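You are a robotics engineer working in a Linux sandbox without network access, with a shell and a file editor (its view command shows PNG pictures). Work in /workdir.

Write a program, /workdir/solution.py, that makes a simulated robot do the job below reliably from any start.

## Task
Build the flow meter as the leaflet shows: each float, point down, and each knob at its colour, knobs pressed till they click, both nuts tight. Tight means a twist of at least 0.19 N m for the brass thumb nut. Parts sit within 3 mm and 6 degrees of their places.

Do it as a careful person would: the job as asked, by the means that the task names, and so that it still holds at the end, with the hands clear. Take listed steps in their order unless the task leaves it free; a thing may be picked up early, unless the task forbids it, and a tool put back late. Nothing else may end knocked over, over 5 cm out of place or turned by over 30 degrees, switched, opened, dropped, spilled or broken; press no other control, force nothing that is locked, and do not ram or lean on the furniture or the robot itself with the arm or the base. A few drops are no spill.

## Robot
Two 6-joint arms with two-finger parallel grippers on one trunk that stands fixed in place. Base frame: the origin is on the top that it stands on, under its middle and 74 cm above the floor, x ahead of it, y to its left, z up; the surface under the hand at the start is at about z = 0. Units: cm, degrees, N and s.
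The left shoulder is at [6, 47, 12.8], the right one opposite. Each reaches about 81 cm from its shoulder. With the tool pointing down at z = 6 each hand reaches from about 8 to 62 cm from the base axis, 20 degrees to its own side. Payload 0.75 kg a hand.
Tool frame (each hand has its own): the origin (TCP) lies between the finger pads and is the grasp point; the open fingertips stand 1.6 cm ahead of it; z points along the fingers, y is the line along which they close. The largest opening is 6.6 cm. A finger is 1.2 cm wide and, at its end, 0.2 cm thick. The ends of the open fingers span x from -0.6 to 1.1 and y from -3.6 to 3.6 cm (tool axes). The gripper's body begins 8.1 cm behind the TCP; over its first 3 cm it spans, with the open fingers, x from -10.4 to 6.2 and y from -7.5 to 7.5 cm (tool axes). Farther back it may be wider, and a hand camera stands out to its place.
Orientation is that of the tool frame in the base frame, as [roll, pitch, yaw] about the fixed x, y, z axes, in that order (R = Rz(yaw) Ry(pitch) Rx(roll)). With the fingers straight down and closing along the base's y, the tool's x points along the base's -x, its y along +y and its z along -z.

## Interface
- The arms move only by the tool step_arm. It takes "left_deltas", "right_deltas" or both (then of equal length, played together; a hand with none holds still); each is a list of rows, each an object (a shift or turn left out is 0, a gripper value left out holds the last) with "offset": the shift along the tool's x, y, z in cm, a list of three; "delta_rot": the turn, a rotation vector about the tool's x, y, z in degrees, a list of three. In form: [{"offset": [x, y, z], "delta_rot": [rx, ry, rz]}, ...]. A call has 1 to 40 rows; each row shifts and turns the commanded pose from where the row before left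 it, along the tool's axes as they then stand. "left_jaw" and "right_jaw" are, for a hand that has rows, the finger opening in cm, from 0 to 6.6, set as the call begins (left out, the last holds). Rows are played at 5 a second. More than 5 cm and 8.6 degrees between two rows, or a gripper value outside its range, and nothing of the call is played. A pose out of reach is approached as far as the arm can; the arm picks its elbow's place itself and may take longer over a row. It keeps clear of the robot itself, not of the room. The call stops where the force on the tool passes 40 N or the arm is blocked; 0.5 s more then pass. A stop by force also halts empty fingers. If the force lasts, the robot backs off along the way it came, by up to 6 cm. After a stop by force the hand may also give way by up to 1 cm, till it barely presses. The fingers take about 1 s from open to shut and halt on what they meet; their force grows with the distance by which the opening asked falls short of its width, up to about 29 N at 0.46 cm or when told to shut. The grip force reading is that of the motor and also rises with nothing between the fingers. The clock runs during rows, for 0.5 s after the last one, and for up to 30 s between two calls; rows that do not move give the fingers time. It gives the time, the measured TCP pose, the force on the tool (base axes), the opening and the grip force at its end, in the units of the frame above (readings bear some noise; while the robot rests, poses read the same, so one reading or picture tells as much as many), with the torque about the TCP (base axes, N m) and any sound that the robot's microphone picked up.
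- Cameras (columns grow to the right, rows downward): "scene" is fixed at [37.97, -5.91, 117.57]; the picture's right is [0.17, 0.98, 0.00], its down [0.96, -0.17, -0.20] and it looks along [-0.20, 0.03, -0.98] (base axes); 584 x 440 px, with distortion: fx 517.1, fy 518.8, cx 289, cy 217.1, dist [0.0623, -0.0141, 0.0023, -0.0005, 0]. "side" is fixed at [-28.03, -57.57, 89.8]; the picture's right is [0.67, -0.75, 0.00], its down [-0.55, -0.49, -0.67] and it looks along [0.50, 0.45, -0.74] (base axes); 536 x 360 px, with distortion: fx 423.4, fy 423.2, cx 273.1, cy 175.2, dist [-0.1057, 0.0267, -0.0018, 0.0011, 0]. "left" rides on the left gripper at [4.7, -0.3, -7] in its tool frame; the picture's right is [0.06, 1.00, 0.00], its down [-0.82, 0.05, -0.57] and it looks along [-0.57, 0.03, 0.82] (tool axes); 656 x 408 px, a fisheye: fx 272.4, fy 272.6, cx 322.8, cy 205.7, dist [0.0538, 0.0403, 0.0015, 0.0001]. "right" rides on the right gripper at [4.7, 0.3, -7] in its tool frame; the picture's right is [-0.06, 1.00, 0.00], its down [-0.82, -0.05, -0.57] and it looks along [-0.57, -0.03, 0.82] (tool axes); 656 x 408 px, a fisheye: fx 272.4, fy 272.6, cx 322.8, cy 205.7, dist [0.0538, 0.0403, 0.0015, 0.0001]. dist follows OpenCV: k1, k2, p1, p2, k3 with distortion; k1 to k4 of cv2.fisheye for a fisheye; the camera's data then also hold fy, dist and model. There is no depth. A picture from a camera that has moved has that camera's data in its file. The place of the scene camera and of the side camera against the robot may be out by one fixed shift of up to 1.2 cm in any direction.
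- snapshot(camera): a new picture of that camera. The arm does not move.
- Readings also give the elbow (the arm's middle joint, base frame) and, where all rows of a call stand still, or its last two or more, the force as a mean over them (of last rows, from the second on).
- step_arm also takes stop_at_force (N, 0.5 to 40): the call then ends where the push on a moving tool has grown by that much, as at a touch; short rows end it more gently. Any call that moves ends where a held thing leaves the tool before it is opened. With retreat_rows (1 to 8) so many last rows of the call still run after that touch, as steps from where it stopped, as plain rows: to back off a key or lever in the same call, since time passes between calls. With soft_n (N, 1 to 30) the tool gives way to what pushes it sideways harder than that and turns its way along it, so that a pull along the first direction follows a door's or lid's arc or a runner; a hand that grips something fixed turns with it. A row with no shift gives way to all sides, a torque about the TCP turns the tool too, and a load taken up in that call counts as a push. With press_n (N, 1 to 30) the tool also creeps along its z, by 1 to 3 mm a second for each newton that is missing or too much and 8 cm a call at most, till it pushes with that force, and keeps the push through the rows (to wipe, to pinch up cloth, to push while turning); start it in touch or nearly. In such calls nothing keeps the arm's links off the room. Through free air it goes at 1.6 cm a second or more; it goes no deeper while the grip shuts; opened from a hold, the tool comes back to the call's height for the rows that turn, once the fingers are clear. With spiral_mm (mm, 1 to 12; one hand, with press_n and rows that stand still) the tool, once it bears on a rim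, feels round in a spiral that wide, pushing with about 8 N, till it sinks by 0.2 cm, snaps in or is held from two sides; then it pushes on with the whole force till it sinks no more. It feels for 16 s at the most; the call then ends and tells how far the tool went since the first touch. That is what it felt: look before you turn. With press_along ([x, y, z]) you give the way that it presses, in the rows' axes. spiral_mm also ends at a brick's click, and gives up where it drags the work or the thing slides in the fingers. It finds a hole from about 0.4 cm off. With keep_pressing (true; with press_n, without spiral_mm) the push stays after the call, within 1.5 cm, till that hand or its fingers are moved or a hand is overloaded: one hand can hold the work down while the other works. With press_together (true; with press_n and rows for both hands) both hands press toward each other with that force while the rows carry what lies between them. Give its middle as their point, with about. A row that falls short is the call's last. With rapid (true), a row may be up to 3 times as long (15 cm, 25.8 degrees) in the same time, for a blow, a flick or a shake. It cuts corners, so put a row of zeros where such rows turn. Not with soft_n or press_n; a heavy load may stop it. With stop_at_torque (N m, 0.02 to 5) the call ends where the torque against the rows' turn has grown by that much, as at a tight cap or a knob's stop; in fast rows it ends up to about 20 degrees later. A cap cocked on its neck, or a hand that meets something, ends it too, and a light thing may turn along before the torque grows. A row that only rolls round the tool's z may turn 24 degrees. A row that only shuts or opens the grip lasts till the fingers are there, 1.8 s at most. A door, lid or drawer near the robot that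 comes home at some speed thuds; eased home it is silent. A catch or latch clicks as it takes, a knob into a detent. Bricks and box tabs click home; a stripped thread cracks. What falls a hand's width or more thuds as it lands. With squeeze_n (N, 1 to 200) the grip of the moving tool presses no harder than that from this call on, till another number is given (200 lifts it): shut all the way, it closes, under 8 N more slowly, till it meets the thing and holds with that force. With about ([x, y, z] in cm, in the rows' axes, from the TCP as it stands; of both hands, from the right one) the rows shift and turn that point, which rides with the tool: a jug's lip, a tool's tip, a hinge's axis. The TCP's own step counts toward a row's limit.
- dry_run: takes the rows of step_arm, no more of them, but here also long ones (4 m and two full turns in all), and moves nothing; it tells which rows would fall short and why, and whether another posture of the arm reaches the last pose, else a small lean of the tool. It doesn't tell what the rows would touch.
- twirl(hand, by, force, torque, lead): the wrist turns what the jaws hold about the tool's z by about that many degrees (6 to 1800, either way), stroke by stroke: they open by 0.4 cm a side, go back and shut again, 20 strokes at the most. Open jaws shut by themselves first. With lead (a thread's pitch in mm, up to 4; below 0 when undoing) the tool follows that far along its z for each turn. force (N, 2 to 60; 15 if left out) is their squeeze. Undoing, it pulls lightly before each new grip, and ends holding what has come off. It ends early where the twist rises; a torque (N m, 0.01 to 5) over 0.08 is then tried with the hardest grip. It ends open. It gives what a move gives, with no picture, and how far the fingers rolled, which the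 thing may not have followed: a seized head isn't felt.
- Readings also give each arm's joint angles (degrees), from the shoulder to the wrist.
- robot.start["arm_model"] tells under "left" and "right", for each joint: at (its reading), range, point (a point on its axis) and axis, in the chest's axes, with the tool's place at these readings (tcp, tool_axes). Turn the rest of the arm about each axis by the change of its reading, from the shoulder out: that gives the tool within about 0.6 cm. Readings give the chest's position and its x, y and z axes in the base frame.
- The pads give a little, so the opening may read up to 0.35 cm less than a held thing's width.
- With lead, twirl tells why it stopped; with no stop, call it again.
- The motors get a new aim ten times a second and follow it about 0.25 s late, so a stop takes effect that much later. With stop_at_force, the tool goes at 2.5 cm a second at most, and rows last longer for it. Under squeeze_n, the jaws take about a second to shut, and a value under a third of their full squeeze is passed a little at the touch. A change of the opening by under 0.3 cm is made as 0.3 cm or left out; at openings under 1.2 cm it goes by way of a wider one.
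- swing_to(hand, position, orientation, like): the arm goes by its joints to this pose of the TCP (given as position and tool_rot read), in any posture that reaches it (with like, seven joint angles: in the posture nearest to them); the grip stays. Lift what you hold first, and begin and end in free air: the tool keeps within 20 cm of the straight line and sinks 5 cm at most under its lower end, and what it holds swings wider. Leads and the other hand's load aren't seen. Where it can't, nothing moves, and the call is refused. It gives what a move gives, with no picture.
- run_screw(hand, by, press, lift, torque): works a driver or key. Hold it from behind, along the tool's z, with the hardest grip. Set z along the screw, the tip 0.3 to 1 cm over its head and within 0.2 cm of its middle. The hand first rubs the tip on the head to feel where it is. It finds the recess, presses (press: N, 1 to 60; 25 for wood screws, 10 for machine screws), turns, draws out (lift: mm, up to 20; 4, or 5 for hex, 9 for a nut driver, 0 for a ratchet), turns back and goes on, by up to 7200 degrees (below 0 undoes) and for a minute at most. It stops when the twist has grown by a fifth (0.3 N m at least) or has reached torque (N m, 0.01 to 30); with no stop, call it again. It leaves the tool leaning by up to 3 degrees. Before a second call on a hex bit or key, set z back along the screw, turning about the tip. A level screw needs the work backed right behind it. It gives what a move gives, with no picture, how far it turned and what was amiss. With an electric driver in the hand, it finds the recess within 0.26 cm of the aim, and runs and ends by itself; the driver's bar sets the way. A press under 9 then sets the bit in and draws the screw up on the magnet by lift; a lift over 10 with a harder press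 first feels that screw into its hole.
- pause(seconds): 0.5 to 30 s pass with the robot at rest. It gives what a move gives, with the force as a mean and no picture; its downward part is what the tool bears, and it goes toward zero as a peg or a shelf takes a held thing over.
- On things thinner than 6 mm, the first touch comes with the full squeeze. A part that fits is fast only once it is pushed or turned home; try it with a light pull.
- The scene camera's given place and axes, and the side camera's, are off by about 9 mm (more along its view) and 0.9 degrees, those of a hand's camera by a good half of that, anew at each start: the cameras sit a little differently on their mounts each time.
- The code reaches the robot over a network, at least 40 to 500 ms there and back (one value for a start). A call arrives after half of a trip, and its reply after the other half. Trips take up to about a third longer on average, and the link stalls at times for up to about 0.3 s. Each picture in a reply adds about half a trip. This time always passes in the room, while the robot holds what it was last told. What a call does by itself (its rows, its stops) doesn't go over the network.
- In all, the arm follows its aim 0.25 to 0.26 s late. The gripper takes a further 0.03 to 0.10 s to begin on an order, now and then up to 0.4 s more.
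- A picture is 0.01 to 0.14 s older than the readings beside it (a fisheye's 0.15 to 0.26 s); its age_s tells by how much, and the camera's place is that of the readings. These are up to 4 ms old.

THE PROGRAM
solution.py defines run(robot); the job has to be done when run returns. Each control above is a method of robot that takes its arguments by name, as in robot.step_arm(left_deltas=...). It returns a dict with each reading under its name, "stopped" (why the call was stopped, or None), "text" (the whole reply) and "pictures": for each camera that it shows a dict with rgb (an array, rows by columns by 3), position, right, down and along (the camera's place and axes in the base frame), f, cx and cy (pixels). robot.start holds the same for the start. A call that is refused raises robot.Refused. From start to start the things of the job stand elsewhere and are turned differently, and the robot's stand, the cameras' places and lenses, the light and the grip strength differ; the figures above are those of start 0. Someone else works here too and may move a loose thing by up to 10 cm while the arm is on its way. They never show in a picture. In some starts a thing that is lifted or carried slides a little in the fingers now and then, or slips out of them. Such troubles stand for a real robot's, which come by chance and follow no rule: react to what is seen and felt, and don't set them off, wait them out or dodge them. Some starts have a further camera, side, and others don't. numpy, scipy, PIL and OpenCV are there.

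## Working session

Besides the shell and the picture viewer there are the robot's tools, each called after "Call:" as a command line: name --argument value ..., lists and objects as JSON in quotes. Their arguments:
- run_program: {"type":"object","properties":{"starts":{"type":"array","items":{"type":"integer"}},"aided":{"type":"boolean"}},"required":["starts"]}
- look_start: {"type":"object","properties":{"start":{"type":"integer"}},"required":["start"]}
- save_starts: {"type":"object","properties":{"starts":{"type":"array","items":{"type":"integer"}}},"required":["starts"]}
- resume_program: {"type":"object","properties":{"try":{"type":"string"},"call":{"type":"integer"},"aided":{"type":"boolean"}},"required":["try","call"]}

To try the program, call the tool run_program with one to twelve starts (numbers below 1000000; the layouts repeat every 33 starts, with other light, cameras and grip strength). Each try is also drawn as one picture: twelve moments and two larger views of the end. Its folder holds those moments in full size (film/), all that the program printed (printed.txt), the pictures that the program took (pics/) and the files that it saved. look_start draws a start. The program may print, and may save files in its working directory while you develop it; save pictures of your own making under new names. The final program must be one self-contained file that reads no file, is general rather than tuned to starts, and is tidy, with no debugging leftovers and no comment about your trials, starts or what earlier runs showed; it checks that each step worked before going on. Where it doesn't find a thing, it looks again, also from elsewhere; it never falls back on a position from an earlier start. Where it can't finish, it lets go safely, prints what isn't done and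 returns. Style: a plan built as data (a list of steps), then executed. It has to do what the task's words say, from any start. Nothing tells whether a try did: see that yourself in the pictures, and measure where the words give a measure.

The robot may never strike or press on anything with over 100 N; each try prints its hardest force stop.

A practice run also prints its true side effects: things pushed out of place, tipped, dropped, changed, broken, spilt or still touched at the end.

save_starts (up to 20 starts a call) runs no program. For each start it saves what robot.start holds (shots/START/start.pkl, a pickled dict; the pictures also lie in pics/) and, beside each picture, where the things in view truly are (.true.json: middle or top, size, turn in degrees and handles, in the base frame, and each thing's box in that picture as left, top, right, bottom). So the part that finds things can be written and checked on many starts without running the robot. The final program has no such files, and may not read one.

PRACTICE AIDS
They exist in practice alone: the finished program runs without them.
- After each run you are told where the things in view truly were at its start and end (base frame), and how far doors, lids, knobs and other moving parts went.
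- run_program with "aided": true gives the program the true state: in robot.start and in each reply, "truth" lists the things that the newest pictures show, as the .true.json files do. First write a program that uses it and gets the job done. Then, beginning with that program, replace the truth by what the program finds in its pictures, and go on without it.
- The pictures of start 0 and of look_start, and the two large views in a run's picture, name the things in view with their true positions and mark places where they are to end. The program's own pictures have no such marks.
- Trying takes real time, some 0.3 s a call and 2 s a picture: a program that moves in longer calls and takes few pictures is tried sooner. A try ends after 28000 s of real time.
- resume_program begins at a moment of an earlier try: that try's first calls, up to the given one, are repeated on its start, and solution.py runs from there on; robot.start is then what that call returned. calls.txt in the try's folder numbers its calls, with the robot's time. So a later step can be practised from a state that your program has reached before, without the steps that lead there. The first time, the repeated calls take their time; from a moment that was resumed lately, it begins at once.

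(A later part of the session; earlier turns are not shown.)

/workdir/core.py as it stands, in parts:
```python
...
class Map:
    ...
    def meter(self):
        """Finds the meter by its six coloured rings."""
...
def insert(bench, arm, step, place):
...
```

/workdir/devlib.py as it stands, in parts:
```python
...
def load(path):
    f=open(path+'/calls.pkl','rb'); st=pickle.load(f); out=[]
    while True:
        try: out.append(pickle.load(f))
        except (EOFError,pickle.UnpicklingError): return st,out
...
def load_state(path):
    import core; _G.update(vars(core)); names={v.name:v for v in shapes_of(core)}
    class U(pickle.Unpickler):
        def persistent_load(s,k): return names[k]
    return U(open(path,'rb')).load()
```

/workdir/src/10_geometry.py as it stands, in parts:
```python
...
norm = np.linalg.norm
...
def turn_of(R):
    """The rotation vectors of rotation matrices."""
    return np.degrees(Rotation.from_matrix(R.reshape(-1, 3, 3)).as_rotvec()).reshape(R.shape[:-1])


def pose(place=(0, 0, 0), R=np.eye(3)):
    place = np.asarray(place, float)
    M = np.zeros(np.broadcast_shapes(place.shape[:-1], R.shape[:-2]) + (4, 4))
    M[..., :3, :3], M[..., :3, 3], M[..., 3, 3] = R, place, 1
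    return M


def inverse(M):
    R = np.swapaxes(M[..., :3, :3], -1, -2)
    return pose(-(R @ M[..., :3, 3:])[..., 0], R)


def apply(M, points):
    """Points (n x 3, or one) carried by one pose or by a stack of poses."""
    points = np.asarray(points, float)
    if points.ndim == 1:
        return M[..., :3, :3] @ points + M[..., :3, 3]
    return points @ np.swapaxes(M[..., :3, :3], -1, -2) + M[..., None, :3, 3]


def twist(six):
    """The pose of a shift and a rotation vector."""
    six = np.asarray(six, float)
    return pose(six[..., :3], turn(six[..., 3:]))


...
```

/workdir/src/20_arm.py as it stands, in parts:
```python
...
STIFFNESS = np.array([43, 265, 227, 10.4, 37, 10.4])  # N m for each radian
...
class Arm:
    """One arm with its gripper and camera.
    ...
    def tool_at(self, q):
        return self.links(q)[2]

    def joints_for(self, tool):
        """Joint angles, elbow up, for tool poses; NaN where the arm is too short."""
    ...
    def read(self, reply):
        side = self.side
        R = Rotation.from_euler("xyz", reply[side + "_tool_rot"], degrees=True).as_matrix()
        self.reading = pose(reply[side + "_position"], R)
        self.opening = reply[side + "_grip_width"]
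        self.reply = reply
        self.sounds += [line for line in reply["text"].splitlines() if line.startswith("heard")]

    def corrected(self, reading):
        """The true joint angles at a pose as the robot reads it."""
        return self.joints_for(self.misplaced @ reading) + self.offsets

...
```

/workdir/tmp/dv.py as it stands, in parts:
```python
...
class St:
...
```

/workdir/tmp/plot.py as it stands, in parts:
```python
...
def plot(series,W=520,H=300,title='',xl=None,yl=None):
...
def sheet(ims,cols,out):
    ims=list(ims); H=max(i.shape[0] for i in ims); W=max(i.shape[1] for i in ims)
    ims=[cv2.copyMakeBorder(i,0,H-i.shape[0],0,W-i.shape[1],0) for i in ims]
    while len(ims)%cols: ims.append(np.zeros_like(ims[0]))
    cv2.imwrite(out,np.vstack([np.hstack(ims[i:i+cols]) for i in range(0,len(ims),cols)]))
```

```bash
cd /workdir && cat > tmp/n2.py <<'E'
from dv import *
import glob
run=sys.argv[1]; st,calls=load('runs/'+run); a=int(sys.argv[2]); b=int(sys.argv[3])
f=sorted(glob.glob('runs/%s/state_*.pkl'%run),key=lambda p:float(p.split('state_')[1][:-4]))[-1]
bench,k,n=load_state(f); A={x.side:x for x in bench.arms}
for x in A.values(): x.read(st); x.command=x.reading
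for i,(n,kw,r) in enumerate(calls):
    if isinstance(r,str) or 'left_position' not in r: continue
    for x in A.values(): x.read(r)
    if n=='step_arm':
        h='left' if 'left_deltas' in kw else 'right'; x=A[h]
        for row in kw[h+'_deltas']: x.command=x.command@twist(row['offset']+row['delta_rot'])
        if r['stopped'] or 'out of reach' in r['text']: x.command=x.reading
        if a<=i+1<=b:
            M=inverse(bench.meter.pose)
            print(i+1,len(kw[h+'_deltas']),kw.get(h+'_jaw',''),'tip',apply(M@x.pose,1.6*Z),'cmd',apply(M@x.tool_at(x.corrected(x.command)),1.6*Z),'dq',x.corrected(x.command)-x.joints,'F',r[h+'_contact_force'],r[h+'_wrist_torque'][2])
E
python3 tmp/n2.py 021_start5 884 960
```

```text
884 8  tip [-0.05 -8.56 14.55] cmd [-0.07 -8.45 15.01] dq [ 0.15 -0.29 -0.37 -0.16  0.12 -0.37] F [2.1, 2.0, 2.2] -0.03
885 3  tip [-0.21 -8.64 14.09] cmd [-0.31 -8.44 15.55] dq [ 0.22 -1.2  -0.75 -0.02  0.28  0.3 ] F [4.9, 7.7, 1.5] 0.06
886 3  tip [-0.29 -8.62 13.92] cmd [-0.25 -8.45 15.58] dq [ 0.16 -1.11 -1.27 -0.28  0.67  0.26] F [4.2, 5.9, -0.3] 0.01
887 3  tip [-0.19 -8.79 14.04] cmd [-0.14 -8.48 15.71] dq [ 0.22 -1.04 -1.41 -0.26  0.45  0.46] F [2.4, 3.9, 0.8] -0.01
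888 3  tip [-0.05 -8.64 14.2 ] cmd [-0.08 -8.41 15.78] dq [ 0.24 -0.97 -1.34 -0.2   0.66  0.29] F [5.0, 5.6, 0.4] 0.05
889 1 0.0 tip [-0.09 -8.68 14.22] cmd [-0.08 -8.41 15.78] dq [ 0.21 -0.98 -1.29 -0.19  0.48  0.28] F [0.8, 1.3, -0.2] 0.04
890 5  tip [-0.13 -8.64 14.26] cmd [-0.08 -8.41 15.78] dq [ 0.18 -0.93 -1.29 -0.25  0.5   0.62] F [1.0, 0.5, 0.5] 0.09
891 5  tip [-0.05 -8.56 14.19] cmd [-0.08 -8.41 15.78] dq [ 0.18 -0.88 -1.51 -0.18  1.01  0.81] F [2.8, 2.4, 0.4] 0.08
892 5  tip [ 0.   -8.54 14.18] cmd [-0.08 -8.41 15.78] dq [ 0.17 -0.87 -1.55 -0.06  1.17  0.48] F [5.1, 6.7, 0.4] 0.09
893 5  tip [ 0.03 -8.55 14.23] cmd [-0.08 -8.41 15.78] dq [ 0.16 -0.82 -1.56  0.03  1.21  0.61] F [6.1, 8.1, 1.0] 0.08
894 5  tip [ 0.07 -8.59 14.23] cmd [-0.08 -8.41 15.78] dq [ 0.21 -0.81 -1.56  0.07  1.17  0.65] F [2.7, 0.4, -0.2] 0.11
895 5  tip [ 0.08 -8.65 14.21] cmd [-0.08 -8.41 15.78] dq [ 0.28 -0.87 -1.5   0.    0.98  0.61] F [4.5, 4.9, -0.1] 0.06
896 5  tip [ 0.06 -8.7  14.21] cmd [-0.08 -8.41 15.78] dq [ 0.27 -0.91 -1.44  0.05  0.79  0.6 ] F [0.9, -2.1, -1.4] 0.1
897 5  tip [ 0.   -8.73 14.18] cmd [-0.08 -8.41 15.78] dq [ 0.23 -0.89 -1.52  0.06  0.72  0.57] F [-0.8, -1.0, -0.6] 0.13
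898 1 3.34 tip [-0.16 -8.7  14.19] cmd [-0.08 -8.41 15.78] dq [ 0.22 -0.92 -1.45 -0.32  0.5   0.43] F [1.4, 1.1, -0.8] 0.06
899 40  tip [-0.11 -8.72 14.38] cmd [ 0.12 -8.48 15.43] dq [ 0.02 -0.3  -1.5  -0.26  0.51 -0.48] F [1.8, 2.6, 1.3] -0.07
900 4  tip [-0.13 -8.73 14.38] cmd [ 0.12 -8.47 15.43] dq [-0.   -0.33 -1.45 -0.24  0.38 -0.81] F [-1.4, -0.1, 0.8] -0.06
901 3  tip [-0.09 -8.61 14.32] cmd [-0.11 -8.42 15.73] dq [ 0.22 -0.96 -1.04 -0.23  0.45  0.15] F [3.9, 7.6, 1.6] 0.05
902 3  tip [-0.15 -8.72 14.21] cmd [-0.11 -8.44 15.62] dq [ 0.19 -0.82 -1.29 -0.17  0.46  0.31] F [3.5, 6.4, 1.0] 0.03
903 1 0.0 tip [-0.16 -8.69 14.19] cmd [-0.11 -8.44 15.62] dq [ 0.19 -0.8  -1.35 -0.24  0.58  0.4 ] F [4.3, 8.3, 1.3] 0.06
904 5  tip [-0.13 -8.58 14.15] cmd [-0.11 -8.44 15.62] dq [ 0.16 -0.84 -1.35 -0.26  0.85  0.54] F [3.8, 5.9, -0.1] 0.14
905 5  tip [-0.07 -8.5  14.14] cmd [-0.11 -8.44 15.62] dq [ 0.13 -0.87 -1.33 -0.17  1.09  0.61] F [3.1, 3.5, -0.4] 0.09
906 5  tip [-0.02 -8.48 14.14] cmd [-0.11 -8.44 15.62] dq [ 0.12 -0.82 -1.41 -0.04  1.3   0.77] F [3.5, 6.4, 0.1] 0.12
907 5  tip [ 0.06 -8.53 14.14] cmd [-0.11 -8.44 15.62] dq [ 0.18 -0.76 -1.52  0.04  1.4   0.47] F [5.4, 6.5, -0.7] 0.09
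908 5  tip [ 0.11 -8.58 14.13] cmd [-0.11 -8.44 15.62] dq [ 0.28 -0.83 -1.41  0.02  1.25  0.56] F [2.3, 1.3, -1.5] 0.1
909 5  tip [ 0.12 -8.67 14.11] cmd [-0.11 -8.44 15.62] dq [ 0.34 -0.74 -1.61  0.01  1.25  0.59] F [6.2, 8.2, 0.0] 0.08
910 5  tip [ 0.08 -8.73 14.09] cmd [-0.11 -8.44 15.62] dq [ 0.31 -0.74 -1.66  0.06  1.11  0.37] F [1.4, -0.3, -0.1] 0.09
911 5  tip [-0.01 -8.76 14.11] cmd [-0.11 -8.44 15.62] dq [ 0.27 -0.71 -1.67 -0.    0.93  0.74] F [0.6, -2.1, -0.6] 0.08
912 1 3.34 tip [-0.18 -8.8  14.11] cmd [-0.11 -8.44 15.62] dq [ 0.3  -0.73 -1.62 -0.41  0.56  0.24] F [-0.1, -1.8, -1.9] 0.03
913 40  tip [-0.05 -8.75 14.12] cmd [ 0.14 -8.47 15.27] dq [ 0.03 -0.1  -2.02 -0.14  0.98 -0.62] F [3.5, 6.0, 2.4] -0.08
914 4  tip [-0.09 -8.78 14.04] cmd [ 0.15 -8.45 15.27] dq [ 0.05  0.05 -2.43 -0.24  1.22 -0.94] F [2.3, 3.9, 1.1] -0.06
915 3  tip [-0.22 -8.74 13.91] cmd [-0.06 -8.37 15.62] dq [ 0.11 -0.51 -2.39 -0.13  1.17  0.17] F [4.2, 6.1, -0.4] 0.07
916 3  tip [-0.2  -8.76 14.23] cmd [-0.05 -8.41 15.61] dq [ 0.14 -0.35 -2.04 -0.24  0.89  0.09] F [2.2, 4.2, -1.6] 0.1
917 3  tip [-0.14 -8.65 14.07] cmd [-0.02 -8.42 15.45] dq [ 0.07 -0.46 -1.85 -0.16  0.99  0.18] F [4.2, 8.3, 2.1] 0.04
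918 1 0.0 tip [-0.13 -8.67 14.03] cmd [-0.02 -8.42 15.45] dq [ 0.09 -0.43 -1.99 -0.16  1.1   0.19] F [4.9, 8.1, 1.9] 0.07
919 5  tip [-0.13 -8.61 14.02] cmd [-0.02 -8.42 15.45] dq [ 0.08 -0.46 -1.95 -0.2   1.2   0.54] F [4.6, 7.1, -1.4] 0.1
920 5  tip [-0.08 -8.54 13.97] cmd [-0.02 -8.42 15.45] dq [ 0.1  -0.42 -2.09 -0.23  1.57  0.66] F [8.1, 11.5, 1.5] 0.07
921 5  tip [-0.01 -8.52 14.  ] cmd [-0.02 -8.42 15.45] dq [ 0.09 -0.38 -2.12 -0.06  1.73  0.43] F [3.8, 5.4, -0.3] 0.06
922 5  tip [ 0.05 -8.54 13.97] cmd [-0.02 -8.42 15.45] dq [ 0.11 -0.4  -2.14  0.05  1.79  0.4 ] F [8.1, 10.9, 0.3] 0.06
923 5  tip [ 0.09 -8.6  13.96] cmd [-0.02 -8.42 15.45] dq [ 0.18 -0.39 -2.18  0.05  1.77  0.55] F [9.6, 12.9, 0.6] 0.11
924 5  tip [ 0.08 -8.67 13.95] cmd [-0.02 -8.42 15.45] dq [ 0.19 -0.37 -2.22  0.09  1.62  0.44] F [6.3, 8.4, 0.1] 0.11
925 5  tip [ 0.04 -8.72 13.94] cmd [-0.02 -8.42 15.45] dq [ 0.2  -0.28 -2.4   0.04  1.63  0.34] F [7.2, 9.4, 0.4] 0.08
926 5  tip [ 0.   -8.75 13.94] cmd [-0.02 -8.42 15.45] dq [ 0.2  -0.25 -2.45  0.01  1.56  0.45] F [2.3, 3.0, 0.2] 0.12
927 1 3.34 tip [-0.22 -8.86 13.96] cmd [-0.02 -8.42 15.45] dq [ 0.18 -0.32 -2.3  -0.29  0.87  0.32] F [1.8, 0.9, -0.7] 0.05
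928 40  tip [ 0.01 -9.04 13.72] cmd [ 0.22 -8.51 15.15] dq [ 0.2   0.42 -3.46 -0.25  1.84 -0.48] F [1.0, 0.2, -0.8] -0.06
929 4  tip [-0.04 -9.02 13.71] cmd [ 0.23 -8.49 15.17] dq [ 0.09  0.47 -3.59 -0.11  1.88 -0.58] F [3.5, 5.6, 1.2] -0.07
930 3  tip [-0.26 -8.93 13.73] cmd [-0.01 -8.45 15.43] dq [ 0.04  0.02 -3.27 -0.04  1.67  0.02] F [3.5, 7.2, 0.5] 0.02
931 3  tip [-0.28 -9.04 13.78] cmd [-0.09 -8.58 15.18] dq [ 0.16  0.16 -2.95 -0.2   1.5   0.37] F [3.7, 6.0, 2.2] 0.05
932 3  tip [-0.33 -9.15 13.73] cmd [-0.11 -8.59 15.  ] dq [ 0.11  0.35 -3.03  0.    1.35  0.11] F [0.8, 0.9, 0.9] 0.08
933 3  tip [-0.43 -9.06 13.77] cmd [-0.13 -8.54 14.83] dq [ 0.08  0.34 -2.63 -0.18  0.93  0.04] F [-0.6, -2.3, -1.2] 0.01
934 3  tip [-0.29 -8.94 13.73] cmd [-0.03 -8.48 14.77] dq [ 0.09  0.49 -2.81 -0.18  1.3   0.47] F [4.3, 5.8, 6.5] 0.08
935 3  tip [-0.29 -8.95 13.74] cmd [-0.04 -8.52 14.66] dq [ 0.06  0.51 -2.64 -0.15  1.23  0.29] F [2.4, 3.1, 3.3] 0.06
936 3  tip [-0.29 -8.96 13.74] cmd [-0.03 -8.52 14.61] dq [ 0.02  0.54 -2.6  -0.07  1.16  0.35] F [1.8, 2.4, 2.5] 0.1
937 3  tip [-0.29 -8.94 13.73] cmd [-0.01 -8.51 14.57] dq [-0.02  0.67 -2.76 -0.02  1.33  0.36] F [3.1, 4.9, 7.4] 0.13
938 1 0.0 tip [-0.4  -8.76 13.7 ] cmd [-0.01 -8.51 14.57] dq [-0.16  0.68 -2.83 -0.18  1.66  0.29] F [2.0, 4.0, 3.5] 0.06
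939 5  tip [-0.4  -8.52 13.71] cmd [-0.01 -8.51 14.57] dq [-0.26  0.66 -2.76 -0.28  2.15  0.94] F [1.4, 6.0, 0.2] 0.11
940 5  tip [-0.28 -8.32 13.7 ] cmd [-0.01 -8.51 14.57] dq [-0.28  0.69 -2.84 -0.21  2.83  0.8 ] F [8.6, 14.5, 3.2] 0.14
941 5  tip [-0.05 -8.26 13.71] cmd [-0.01 -8.51 14.57] dq [-0.12  0.78 -2.97 -0.18  3.4   0.61] F [7.6, 11.7, -0.3] 0.15
942 5  tip [ 0.15 -8.35 13.71] cmd [-0.01 -8.51 14.57] dq [ 0.1   0.7  -2.85 -0.12  3.38  0.56] F [7.9, 13.2, 0.4] 0.11
943 5  tip [ 0.31 -8.52 13.73] cmd [-0.01 -8.51 14.57] dq [ 0.21  0.7  -2.81  0.21  3.16  0.78] F [7.0, 8.5, 0.0] 0.16
944 5  tip [ 0.3  -8.72 13.71] cmd [-0.01 -8.51 14.57] dq [ 0.36  0.73 -2.9   0.1   2.77  0.84] F [6.8, 8.4, 0.2] 0.14
945 5  tip [ 0.22 -8.88 13.69] cmd [-0.01 -8.51 14.57] dq [ 0.39  0.64 -2.79  0.09  2.19  0.57] F [5.4, 7.7, 4.6] 0.11
946 5  tip [ 0.04 -8.98 13.71] cmd [-0.01 -8.51 14.57] dq [ 0.35  0.67 -2.81 -0.09  1.75  0.95] F [5.0, 5.2, 5.7] 0.2
947 1 3.34 tip [-0.45 -8.9  13.71] cmd [-0.01 -8.51 14.57] dq [-0.1   0.78 -2.97 -0.24  1.41  0.19] F [1.6, 4.3, 5.4] 0.06
948 40  tip [ 0.74 -9.55 13.76] cmd [ 0.22 -8.6  14.19] dq [ 0.98  1.3  -3.07  0.19  1.61 -0.63] F [-0.2, -3.5, 2.9] -0.08
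949 4  tip [ 0.57 -9.23 13.72] cmd [ 0.25 -8.58 14.23] dq [ 0.65  1.08 -2.84  0.06  1.75 -0.86] F [1.4, 1.0, 4.0] -0.14
950 3  tip [ 0.52 -9.22 13.73] cmd [-0.05 -8.53 14.49] dq [ 0.92  0.41 -2.18  0.03  1.36 -0.02] F [2.1, -1.6, 1.6] -0.05
951 3  tip [ 0.26 -9.22 13.73] cmd [-0.48 -8.3  14.59] dq [ 1.17  0.35 -2.27  0.18  1.11  0.32] F [6.2, 3.8, 6.8] 0.01
952 3  tip [ 0.23 -9.15 13.72] cmd [-0.77 -8.07 14.66] dq [ 1.33  0.26 -2.27  0.54  1.1   0.17] F [5.2, 3.1, 4.9] 0.05
953 3  tip [-1.02 -8.33 13.71] cmd [-1.03 -7.89 14.74] dq [ 0.33  0.13 -2.19 -0.19  1.1   0.13] F [1.7, 4.2, 1.6] 0.0
954 3  tip [-1.   -8.38 13.7 ] cmd [-0.53 -8.18 14.84] dq [-0.21  0.04 -2.25 -0.3   1.06  0.36] F [2.7, 6.2, 4.3] 0.04
955 3  tip [-0.94 -8.39 13.72] cmd [-0.05 -8.46 14.94] dq [-0.75 -0.09 -2.17 -0.36  1.    0.59] F [-0.9, -0.8, 0.7] 0.11
956 3  tip [-0.34 -8.78 13.72] cmd [ 0.4  -8.72 15.04] dq [-0.59 -0.02 -2.49 -0.21  1.21  0.46] F [3.8, 8.4, 3.5] 0.1
957 3  tip [ 0.03 -9.   13.7 ] cmd [ 0.46 -8.8  15.05] dq [-0.22 -0.01 -2.55 -0.17  1.37  0.43] F [1.7, 4.9, 1.4] 0.06
958 1 0.0 tip [-0.26 -8.7  13.7 ] cmd [ 0.46 -8.8  15.05] dq [-0.55 -0.02 -2.53 -0.47  1.63  0.38] F [2.7, 6.5, -0.9] 0.04
959 1  tip [-0.27 -8.69 13.7 ] cmd [ 0.46 -8.8  15.05] dq [-0.55  0.15 -2.82 -0.51  1.94  0.35] F [4.4, 9.3, 3.8] 0.1
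960 1  tip [-0.27 -8.67 13.7 ] cmd [ 0.46 -8.8  15.05] dq [-0.6   0.1  -2.73 -0.43  1.89  0.7 ] F [3.1, 9.3, 0.4] 0.08
```

```bash
cd /workdir && cat > tmp/n3.py <<'E'
from dv import *
import glob
def track(run):
    st,calls=load('runs/'+run)
    A={h:Arm(St(st),h) for h in('left','right')}; out={h:[] for h in A}
    for i,(n,kw,r) in enumerate(calls):
        if isinstance(r,str) or 'left_position' not in r or n=='dry_run': continue
        for x in A.values(): x.read(r)
        if n=='step_arm':
            h='left' if 'left_deltas' in kw else 'right'; x=A[h]
            for row in kw[h+'_deltas']: x.command=x.command@twist(row['offset']+row['delta_rot'])
            reset=bool(r['stopped'] or 'out of reach' in r['text'])
            if reset: x.command=x.reading
            q=x.joints; qc=x.joints_for(x.command)
            P=x.tool_at(q+0.01*np.eye(6)); J=np.c_[(P[:,:3,3]-x.pose[:3,3])/100,np.radians(turn_of(P[:,:3,:3]@x.pose[:3,:3].T))]/np.radians(.01)
            tau=J@np.r_[r[h+'_contact_force'],r[h+'_wrist_torque']]
            out[h].append((i+1,r['time_s'],len(kw[h+'_deltas']),reset,q,qc-q,tau,x.reading,x.command))
    return out
if __name__=='__main__':
    o=track(sys.argv[1]); ims=[]
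    for h in o:
        n=np.array([e[0] for e in o[h]]); dq=np.array([e[5] for e in o[h]]); tau=np.array([e[6] for e in o[h]])
        res=dq+np.degrees(tau/STIFFNESS)
        for j in range(6): ims.append(plot([(n,dq[:,j]),(n,res[:,j])],title=f'{h} j{j}'))
    sheet(ims,3,'tmp/a.png')
E
cat tmp/plot.py
```

```text
import numpy as np, cv2
def plot(series,W=520,H=300,title='',xl=None,yl=None):
    im=np.full((H,W,3),255,np.uint8); xs=np.concatenate([s[0] for s in series]); ys=np.concatenate([s[1] for s in series])
    x0,x1=xl or (xs.min(),xs.max()); y0,y1=yl or (ys.min(),ys.max())
    f=lambda x,y:(int(35+(x-x0)/(x1-x0+1e-9)*(W-45)),int(H-18-(y-y0)/(y1-y0+1e-9)*(H-38)))
    for v in np.linspace(y0,y1,7): cv2.line(im,f(x0,v),f(x1,v),(225,)*3); cv2.putText(im,'%.2f'%v,(0,f(x0,v)[1]),0,.33,(0,0,0))
    for v in np.linspace(x0,x1,7): cv2.line(im,f(v,y0),f(v,y1),(225,)*3); cv2.putText(im,'%.2f'%v,(f(v,y0)[0]-14,H-3),0,.33,(0,0,0))
    for s,c in zip(series,[(200,0,0),(0,0,220),(0,150,0),(200,0,200),(0,140,200),(90,90,90)]*9):
        p=[f(a,b) for a,b in zip(*s)]
        for a,b in zip(p,p[1:]): cv2.line(im,a,b,c,1,cv2.LINE_AA)
        for a in p: cv2.circle(im,a,2,c,-1)
    cv2.putText(im,title,(40,13),0,.45,(0,0,0)); return im
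def sheet(ims,cols,out):
    ims=list(ims); H=max(i.shape[0] for i in ims); W=max(i.shape[1] for i in ims)
    ims=[cv2.copyMakeBorder(i,0,H-i.shape[0],0,W-i.shape[1],0) for i in ims]
    while len(ims)%cols: ims.append(np.zeros_like(ims[0]))
    cv2.imwrite(out,np.vstack([np.hstack(ims[i:i+cols]) for i in range(0,len(ims),cols)]))
```

```bash
cd /workdir && python3 tmp/n3.py 021_start5
```

```text
(no output)
```

View /workdir/tmp/a.png

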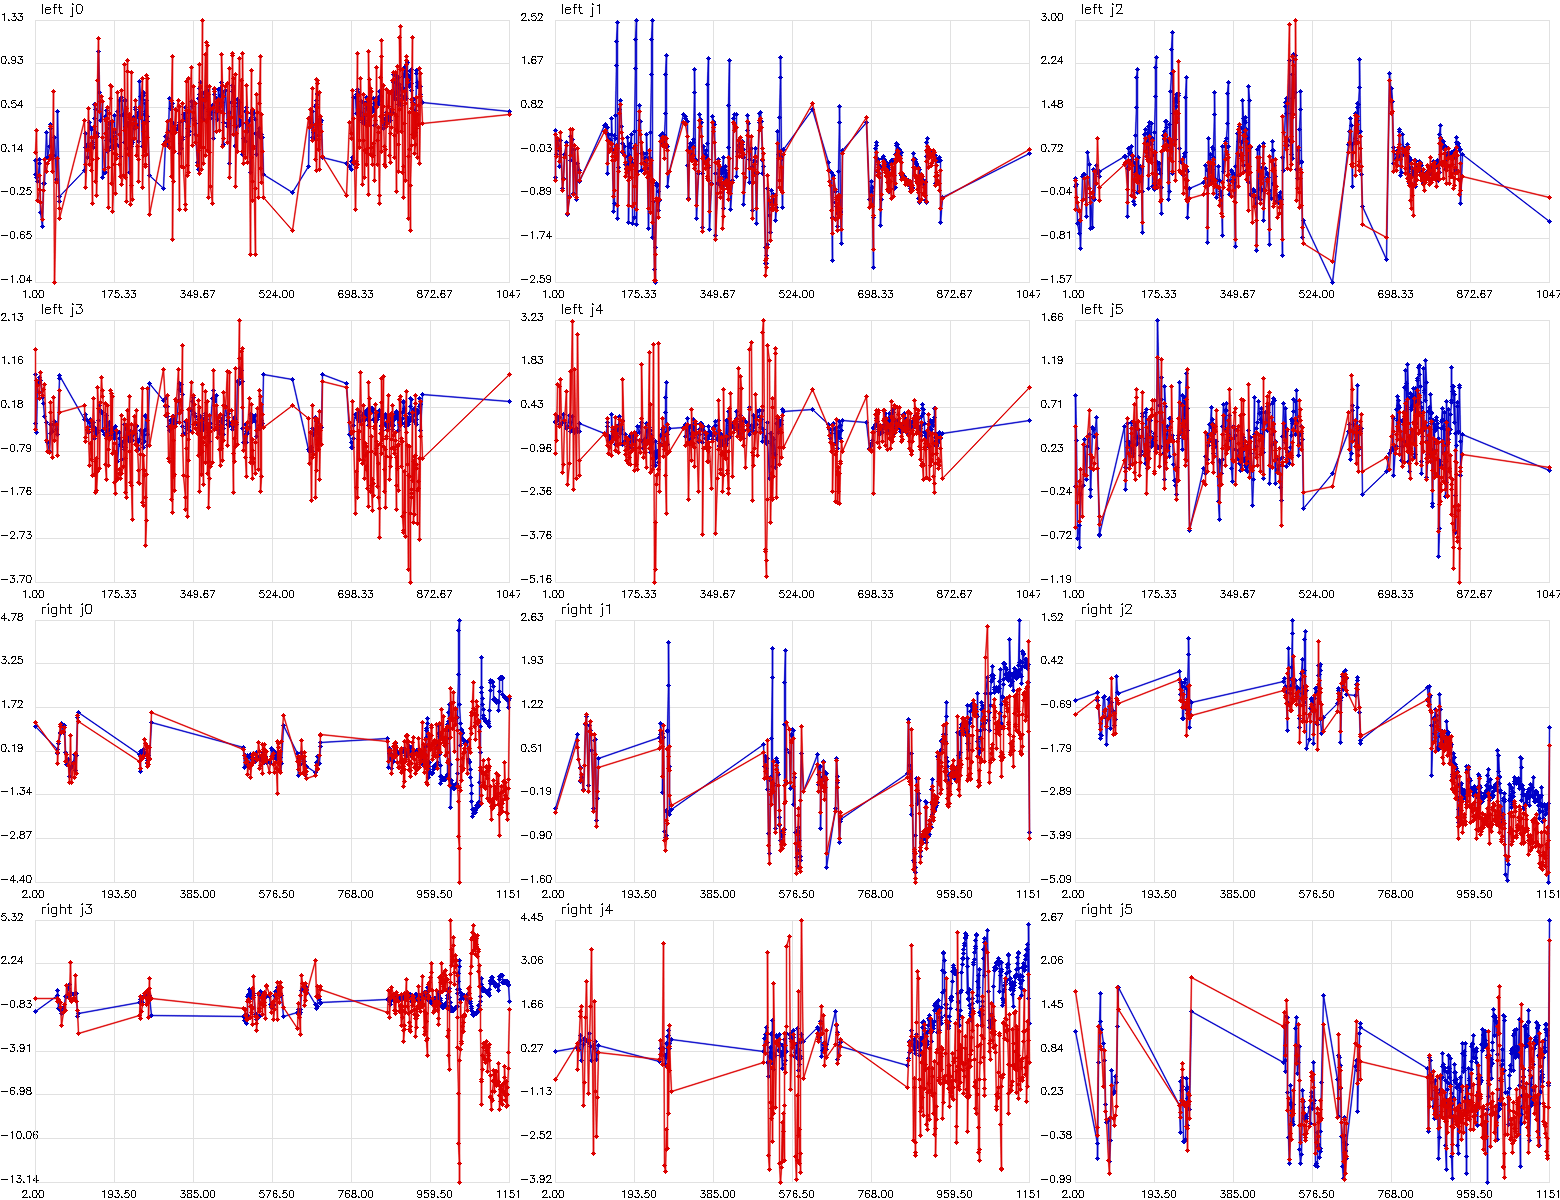

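```bash
cd /workdir && cat > tmp/n4.py <<'E'
from n3 import *
o=track(sys.argv[1]); st,calls=load('runs/'+sys.argv[1]); h=sys.argv[2]
for e in o[h]:
    if int(sys.argv[3])<=e[0]<=int(sys.argv[4]) and e[0]%int(sys.argv[5])==0:
        r=calls[e[0]-1][2]
        print(e[0],e[1],e[2],'q',e[4][:5],r[h+'_joint angles'][:6],'aim',(e[4]+e[5])[:5],'tau',e[6][:5])
E
python3 tmp/n4.py 021_start5 right 870 945 2; python3 tmp/n4.py 021_start5 right 1140 1160 1; python3 - <<'E'
import sys; sys.path.insert(0,'/workdir/tmp')
from dv import *
st,calls=load('runs/021_start5'); print(calls[925][2]['text'])
E
```

```text
872 1452.6 3 q [59.9  33.62 51.57 -4.5  96.66] [59.9, 33.7, 0.0, 51.5, -4.5, 96.7] aim [60.26 32.33 50.6  -4.64 96.97] tau [ 0.08  0.78 -0.09 -0.01 -0.58]
874 1455.3 3 q [60.05 33.59 51.74 -4.7  96.53] [60.1, 33.6, 0.0, 51.8, -4.7, 96.4] aim [60.38 32.14 51.   -4.7  96.73] tau [ 0.12 -0.43 -2.26 -0.07 -2.04]
876 1458.2 3 q [60.01 32.52 55.07 -4.5  93.15] [60.0, 32.7, 0.0, 54.9, -4.5, 93.2] aim [60.2  32.59 54.05 -4.7  93.95] tau [ 0.08 -0.93 -0.58  0.08 -0.04]
878 1460.4 2 q [60.   32.86 51.86 -4.51 96.73] [60.0, 32.9, 0.0, 51.9, -4.5, 96.6] aim [60.16 32.53 50.17 -4.69 97.25] tau [-0.28  0.96  2.06  0.03  1.47]
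884 1473.4 8 q [60.08 32.69 55.04 -4.53 93.53] [60.1, 32.7, 0.0, 55.2, -4.6, 93.3] aim [60.22 32.4  54.67 -4.69 93.65] tau [-0.4  -0.98 -1.13 -0.18 -0.5 ]
886 1476.1 3 q [60.17 32.75 56.14 -4.27 92.96] [60.2, 32.8, 0.0, 56.1, -4.3, 92.9] aim [60.33 31.65 54.87 -4.55 93.63] tau [-0.24  0.29 -1.36 -0.15 -1.5 ]
888 1478.8 3 q [60.03 32.76 55.61 -4.53 93.2 ] [60.1, 32.8, 0.0, 55.6, -4.6, 93.1] aim [60.27 31.78 54.27 -4.73 93.86] tau [-0.61  0.07 -1.46 -0.34 -1.41]
890 1481.8 5 q [60.09 32.72 55.56 -4.48 93.36] [60.1, 32.8, 0.0, 55.6, -4.6, 93.2] aim [60.27 31.78 54.27 -4.73 93.86] tau [-0.21 -0.21 -0.31 -0.1  -0.18]
892 1485.3 5 q [60.11 32.66 55.81 -4.67 92.69] [60.1, 32.7, 0.0, 55.7, -4.7, 92.7] aim [60.27 31.78 54.27 -4.73 93.86] tau [-0.32  0.17 -1.59 -0.17 -1.55]
894 1488.7 5 q [60.06 32.6  55.83 -4.8  92.69] [60.1, 32.7, 0.0, 55.7, -4.8, 92.7] aim [60.27 31.78 54.27 -4.73 93.86] tau [-0.95  0.11 -0.3  -0.6  -0.39]
896 1492.2 5 q [60.01 32.69 55.71 -4.78 93.07] [60.0, 32.7, 0.0, 55.7, -4.7, 93.0] aim [60.27 31.78 54.27 -4.73 93.86] tau [-0.85  0.62  0.62 -0.39  0.2 ]
898 1495.0 1 q [60.05 32.7  55.71 -4.41 93.36] [60.1, 32.7, 0.0, 55.8, -4.4, 93.2] aim [60.27 31.78 54.27 -4.73 93.86] tau [-0.25  0.37 -0.16 -0.16 -0.42]
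900 1505.4 4 q [60.09 32.72 55.34 -4.6  93.77] [60.1, 32.7, 0.0, 55.5, -4.6, 93.6] aim [60.09 32.39 53.89 -4.84 94.15] tau [ 0.52 -0.37 -0.03  0.25  0.22]
902 1508.1 3 q [60.09 32.71 55.68 -4.56 93.43] [60.1, 32.8, 0.0, 55.7, -4.6, 93.3] aim [60.28 31.89 54.38 -4.73 93.9 ] tau [ 0.22 -0.3  -1.69 -0.03 -1.46]
904 1511.2 5 q [60.12 32.74 55.73 -4.47 93.05] [60.2, 32.8, 0.0, 55.8, -4.5, 92.9] aim [60.28 31.89 54.38 -4.73 93.9 ] tau [ 0.07  0.43 -1.13 -0.1  -1.24]
906 1514.6 5 q [60.16 32.71 55.79 -4.68 92.6 ] [60.2, 32.8, 0.0, 55.8, -4.7, 92.5] aim [60.28 31.89 54.38 -4.73 93.9 ] tau [ 0.31  0.28 -1.3   0.01 -1.34]
908 1518.5 5 q [60.01 32.73 55.8  -4.74 92.65] [60.0, 32.8, 0.0, 55.8, -4.7, 92.6] aim [60.28 31.89 54.38 -4.73 93.9 ] tau [-0.54  0.72 -0.1  -0.44 -0.58]
910 1522.0 5 q [59.97 32.63 56.04 -4.78 92.79] [60.0, 32.7, 0.0, 56.0, -4.7, 92.8] aim [60.28 31.89 54.38 -4.73 93.9 ] tau [-0.59 -0.01 -0.13 -0.41 -0.17]
912 1524.8 1 q [59.98 32.62 56.01 -4.32 93.34] [60.0, 32.7, 0.0, 56.0, -4.3, 93.3] aim [60.28 31.89 54.38 -4.73 93.9 ] tau [-0.41  0.84  0.79 -0.12  0.23]
914 1535.1 4 q [60.02 32.5  56.36 -4.59 92.82] [60.1, 32.6, 0.0, 56.3, -4.6, 92.8] aim [60.07 32.55 53.93 -4.82 94.05] tau [-0.01 -0.51 -1.28 -0.   -0.97]
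916 1537.8 3 q [60.06 32.57 55.87 -4.41 93.4 ] [60.1, 32.6, 0.0, 55.9, -4.5, 93.3] aim [60.2  32.23 53.82 -4.65 94.29] tau [ 0.27  0.99 -0.39  0.04 -0.92]
918 1540.2 1 q [60.11 32.83 55.81 -4.55 93.19] [60.1, 32.9, 0.0, 55.8, -4.6, 93.1] aim [60.2  32.41 53.82 -4.71 94.28] tau [ 0.11 -0.64 -2.32 -0.02 -1.82]
920 1543.7 5 q [60.1  32.83 55.91 -4.48 92.72] [60.1, 32.9, 0.0, 55.9, -4.5, 92.7] aim [60.2  32.41 53.82 -4.71 94.28] tau [-0.37 -0.16 -2.91 -0.2  -2.57]
922 1547.1 5 q [60.09 32.81 55.96 -4.76 92.49] [60.1, 32.9, 0.0, 56.0, -4.8, 92.4] aim [60.2  32.41 53.82 -4.71 94.28] tau [-0.52  0.32 -2.58 -0.3  -2.59]
924 1550.5 5 q [60.01 32.78 56.04 -4.8  92.66] [60.0, 32.8, 0.0, 56.0, -4.7, 92.6] aim [60.2  32.41 53.82 -4.71 94.28] tau [-0.35  0.3  -1.97 -0.31 -2.03]
926 1554.1 5 q [60.   32.65 56.27 -4.72 92.72] [60.0, 32.8, 0.0, 56.2, -4.7, 92.7] aim [60.2  32.41 53.82 -4.71 94.28] tau [-0.07 -0.12 -0.9  -0.18 -0.88]
928 1564.2 40 q [59.75 32.51 56.96 -4.54 92.68] [59.8, 32.6, 0.0, 57.0, -4.6, 92.6] aim [59.96 32.93 53.5  -4.8  94.52] tau [-0.43  0.31 -0.01 -0.1  -0.25]
930 1567.1 3 q [60.12 32.41 57.1  -4.64 92.68] [60.1, 32.5, 0.0, 57.1, -4.7, 92.6] aim [60.16 32.43 53.82 -4.67 94.35] tau [ 0.43  0.03 -1.63  0.13 -1.51]
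932 1569.9 3 q [60.06 32.56 56.85 -4.66 93.5 ] [60.1, 32.6, 0.0, 56.8, -4.7, 93.4] aim [60.18 32.9  53.82 -4.66 94.85] tau [-0.02 -0.5  -0.57 -0.09 -0.31]
934 1572.5 3 q [60.06 32.68 56.64 -4.46 93.21] [60.1, 32.7, 0.0, 56.7, -4.5, 93.1] aim [60.15 33.17 53.82 -4.64 94.51] tau [-0.23 -3.05 -3.25 -0.18 -1.33]
936 1575.2 3 q [60.11 32.8  56.42 -4.59 93.46] [60.1, 32.8, 0.0, 56.5, -4.6, 93.3] aim [60.13 33.34 53.82 -4.66 94.62] tau [-0.04 -1.29 -1.41 -0.1  -0.69]
938 1577.8 1 q [60.26 32.7  56.65 -4.43 92.92] [60.3, 32.7, 0.0, 56.7, -4.5, 92.8] aim [60.1  33.38 53.82 -4.61 94.58] tau [ 0.25 -1.62 -1.86  0.04 -0.83]
940 1581.3 5 q [60.38 32.7  56.67 -4.4  91.75] [60.4, 32.7, 0.0, 56.7, -4.4, 91.7] aim [60.1  33.38 53.82 -4.61 94.58] tau [ 0.24 -0.9  -3.92 -0.1  -3.04]
942 1584.9 5 q [60.   32.68 56.67 -4.48 91.21] [60.0, 32.8, 0.0, 56.6, -4.5, 91.2] aim [60.1  33.38 53.82 -4.61 94.58] tau [ 0.23  0.19 -3.11 -0.02 -3.06]
944 1588.4 5 q [59.74 32.65 56.72 -4.71 91.81] [59.7, 32.8, 0.0, 56.6, -4.7, 91.9] aim [60.1  33.38 53.82 -4.61 94.58] tau [-0.52  0.04 -2.27 -0.43 -2.27]
1140 1845.9 1 q [60.23 32.32 57.32 -4.01 91.98] [60.3, 32.4, 0.0, 57.2, -4.1, 92.0] aim [62.28 34.31 53.93 -3.12 95.18] tau [-2.65 -4.51 -5.24 -1.5  -2.23]
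1141 1846.8 1 q [60.26 32.31 57.33 -4.06 91.85] [60.3, 32.4, 0.0, 57.2, -4.1, 91.8] aim [62.28 34.31 53.93 -3.12 95.18] tau [-2.19 -2.85 -4.34 -1.28 -2.32]
1142 1847.8 1 q [60.28 32.37 57.2  -4.05 91.86] [60.3, 32.4, 0.0, 57.2, -4.1, 91.7] aim [62.28 34.31 53.93 -3.12 95.18] tau [-2.33 -1.91 -3.53 -1.27 -2.12]
1143 1848.8 1 q [60.3  32.31 57.3  -4.08 91.66] [60.3, 32.4, 0.0, 57.3, -4.1, 91.6] aim [62.28 34.31 53.93 -3.12 95.18] tau [-2.96 -4.29 -6.05 -1.59 -3.15]
1144 1849.7 1 q [60.28 32.39 57.17 -4.07 91.65] [60.3, 32.5, 0.0, 57.1, -4.1, 91.6] aim [62.28 34.31 53.93 -3.12 95.18] tau [-3.15 -1.33 -2.51 -1.58 -1.66]
1145 1850.6 1 q [60.29 32.46 57.07 -4.09 91.66] [60.3, 32.5, 0.0, 57.1, -4.1, 91.6] aim [62.28 34.31 53.93 -3.12 95.18] tau [-2.99 -1.41 -2.35 -1.45 -1.49]
1146 1851.5 1 q [60.28 32.43 57.11 -4.07 91.51] [60.3, 32.5, 0.0, 57.1, -4.1, 91.5] aim [62.28 34.31 53.93 -3.12 95.18] tau [-2.59 -1.52 -4.19 -1.35 -2.94]
1147 1852.7 1 q [60.56 32.4  57.04 -3.81 93.24] [60.6, 32.5, 0.0, 57.0, -3.9, 93.2] aim [62.28 34.31 53.93 -3.12 95.18] tau [-2.12 -4.94 -3.73 -1.06 -0.86]
1148 1854.2 4 q [60.56 33.65 54.41 -3.27 96.14] [60.6, 33.7, 0.0, 54.4, -3.3, 96.1] aim [ 62.52  35.27  49.32  -2.5  100.45] tau [-2.09  3.05  0.93 -0.87 -1.03]
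1151 1864.4 39 q [ -9.21 -20.   106.39  -3.25  98.26] [-9.2, -20.0, 0.0, 106.4, -3.2, 98.2] aim [ -7.18 -20.8  105.21  -3.7   99.41] tau [ 0.07 -0.44 -1.81 -0.1  -0.82]
time_s: 1554.1
left_position: [30.27, 50.03, 25.99]
left_tool_rot: [-176.1, 2.5, -171.5]
left_contact_force: [0.1, -1.6, -0.3]
left_wrist_torque: [-0.02, -0.07, -0.01]
left_grip_width: 6.61
left_gripper_force: 0.1
left_joint angles: [-10.4, -23.0, 0.0, 106.9, 4.0, 93.7, -1.7]
left_elbow: [-0.1, 45.89, 42.7]
right_position: [32.73, -3.95, 15.45]
right_tool_rot: [177.3, 4.2, 97.9]
right_contact_force: [2.3, 3.0, 0.2]
right_wrist_torque: [0.06, -0.13, 0.12]
right_grip_width: 1.86
right_gripper_force: 33.0
right_joint angles: [60.0, 32.8, 0.0, 56.2, -4.7, 92.7, 141.8]
right_elbow: [16.61, -28.59, 34.8]
right joints allow a turn about the tool's z of: [30.0, -310.0]
chest position: [-0.02, -0.0, 12.79]
chest axes: [[1.0, 0.0, -0.0001], [0.0, 1.0, 0.0], [0.0001, 0.0, 1.0]]
```

```bash
cd /workdir && cat > tmp/n5.py <<'E'
from n3 import *
ims=[]
for run in sys.argv[1:]:
    o=track(run)
    for h in o:
        n=np.array([e[0] for e in o[h]]); d=np.array([e[8][:3,3]-e[7][:3,3] for e in o[h]]); r=np.array([turn_of(e[8][:3,:3]@e[7][:3,:3].T) for e in o[h]])
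        k=np.arange(len(n))
        sm=lambda v: ndimage.median_filter(v,9)
        ims.append(plot([(k,sm(d[:,j])) for j in range(3)],title=f'{run} {h} xyz resets {[i for i,e in enumerate(o[h]) if e[3]]}',W=780,H=250))
        ims.append(plot([(k,sm(r[:,j])) for j in range(3)],title=f'{run} {h} rot',W=780,H=250))
sheet(ims,2,'tmp/a.png')
E
python3 tmp/n5.py 021_start5 021_start8
```

```text
(no output)
```

View /workdir/tmp/a.png

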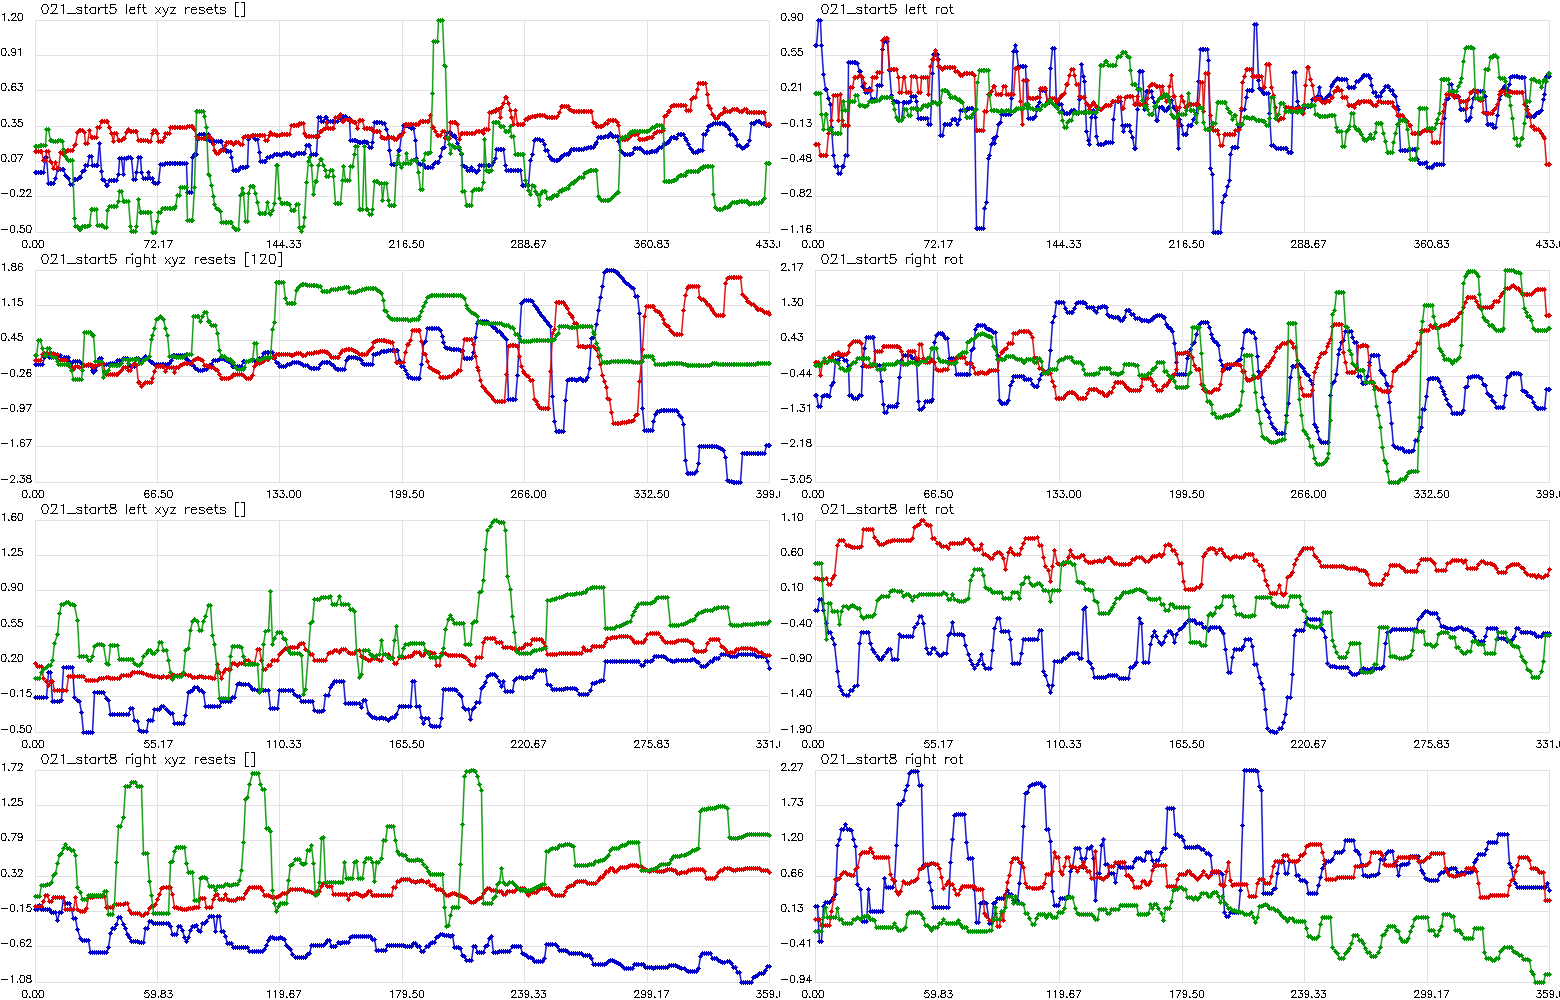

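```bash
cd /workdir && cat > tmp/n6.py <<'E'
from dv import *
def track(st,calls,f,g):
    A={h:Arm(St(st),h) for h in('left','right')}; out={h:[] for h in A}
    for i,(n,kw,r) in enumerate(calls):
        if isinstance(r,str) or 'left_position' not in r or n=='dry_run': continue
        for x in A.values(): x.read(r)
        if n=='step_arm':
            h='left' if 'left_deltas' in kw else 'right'; x=A[h]
            for row in kw[h+'_deltas']: x.command=x.command@twist([*f(np.array(row['offset'])),*g(np.array(row['delta_rot']))])
            if r['stopped'] or 'out of reach' in r['text']: x.command=x.reading
            out[h].append(np.r_[x.command[:3,3]-x.reading[:3,3],turn_of(x.command[:3,:3]@x.reading[:3,:3].T)])
    return out
D={}
for run in ('021_start5','021_start8'):
    st,calls=load('runs/'+run); D[run]=st,[(n,kw,r if isinstance(r,str) else {k:v for k,v in r.items() if k!='pictures'}) for n,kw,r in calls]
I=lambda v:v
H={'none':(I,I),'o2':(lambda v:v.round(2),I),'o3':(lambda v:v.round(3),I),'r1':(I,lambda v:v.round(1)),'r2':(I,lambda v:v.round(2)),'o2r1':(lambda v:v.round(2),lambda v:v.round(1)),'o2r2':(lambda v:v.round(2),lambda v:v.round(2)),
'dead.02':(lambda v:v*(norm(v)>.02),I),'dead.01':(lambda v:v*(norm(v)>.01),I),'dead.05':(lambda v:v*(norm(v)>.05),I)}
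for k,(f,g) in H.items():
    print(k,end=': ')
    for run in D:
        o=track(*D[run],f,g)
        for h in o:
            d=np.array(o[h]); m=np.median(d[-60:] if (run,h)!=('021_start5','right') else d[175:200],0); print(m[[0,1,3,4,5]],end=' ')
    print()
E
python3 tmp/n6.py; sed -n 915,918p runs/021_start5/calls.txt | cut -c1-400
```

```text
none: [0.28 0.47 0.14 0.06 0.27] [ 0.17  0.27  0.83 -0.58 -0.42] [ 0.23  0.36 -0.45  0.43 -0.68] [-0.9   0.39  0.71  0.69 -0.41] 
o2: [0.06 0.26 0.14 0.06 0.27] [-0.09  0.08  0.83 -0.58 -0.42] [-0.02  0.07 -0.45  0.43 -0.68] [-0.43  0.09  0.71  0.69 -0.41] 
o3: [0.27 0.5  0.14 0.06 0.27] [ 0.16  0.26  0.83 -0.58 -0.42] [ 0.24  0.37 -0.45  0.43 -0.68] [-0.87  0.37  0.71  0.69 -0.41] 
r1: [ 0.98 -0.17  1.4   2.02  6.84] [0.61 0.12 0.58 1.15 3.7 ] [0.53 0.09 0.99 3.26 7.1 ] [0.68 0.95 1.17 2.75 7.71] 
r2: [ 0.25  0.46  0.36  0.14 -0.25] [ 0.16  0.28  0.89 -0.61 -0.41] [ 0.24  0.35 -0.6   0.67 -0.19] [-0.9   0.37  0.5   0.94 -0.22] 
o2r1: [ 0.74 -0.42  1.4   2.02  6.84] [ 0.35 -0.08  0.58  1.15  3.7 ] [ 0.27 -0.21  0.99  3.26  7.1 ] [1.15 0.67 1.17 2.75 7.71] 
o2r2: [ 0.03  0.26  0.36  0.14 -0.25] [-0.1   0.08  0.89 -0.61 -0.41] [-0.01  0.07 -0.6   0.67 -0.19] [-0.43  0.07  0.5   0.94 -0.22] 
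dead.02: [0.19 0.52 0.14 0.06 0.27] [-0.06  0.04  0.83 -0.58 -0.42] [ 0.03  0.38 -0.45  0.43 -0.68] [-0.76  0.17  0.71  0.69 -0.41] 
dead.01: [0.18 0.53 0.14 0.06 0.27] [-0.05  0.04  0.83 -0.58 -0.42] [ 0.03  0.38 -0.45  0.43 -0.68] [-0.77  0.17  0.71  0.69 -0.41] 
dead.05: [0.22 0.29 0.14 0.06 0.27] [-0.06  0.04  0.83 -0.58 -0.42] [-0.13  0.36 -0.45  0.43 -0.68] [-1.13  0.02  0.71  0.69 -0.41] 
915 1536.4 s step_arm
916 1537.8 s step_arm
917 1539.1 s step_arm
918 1540.2 s step_arm
```

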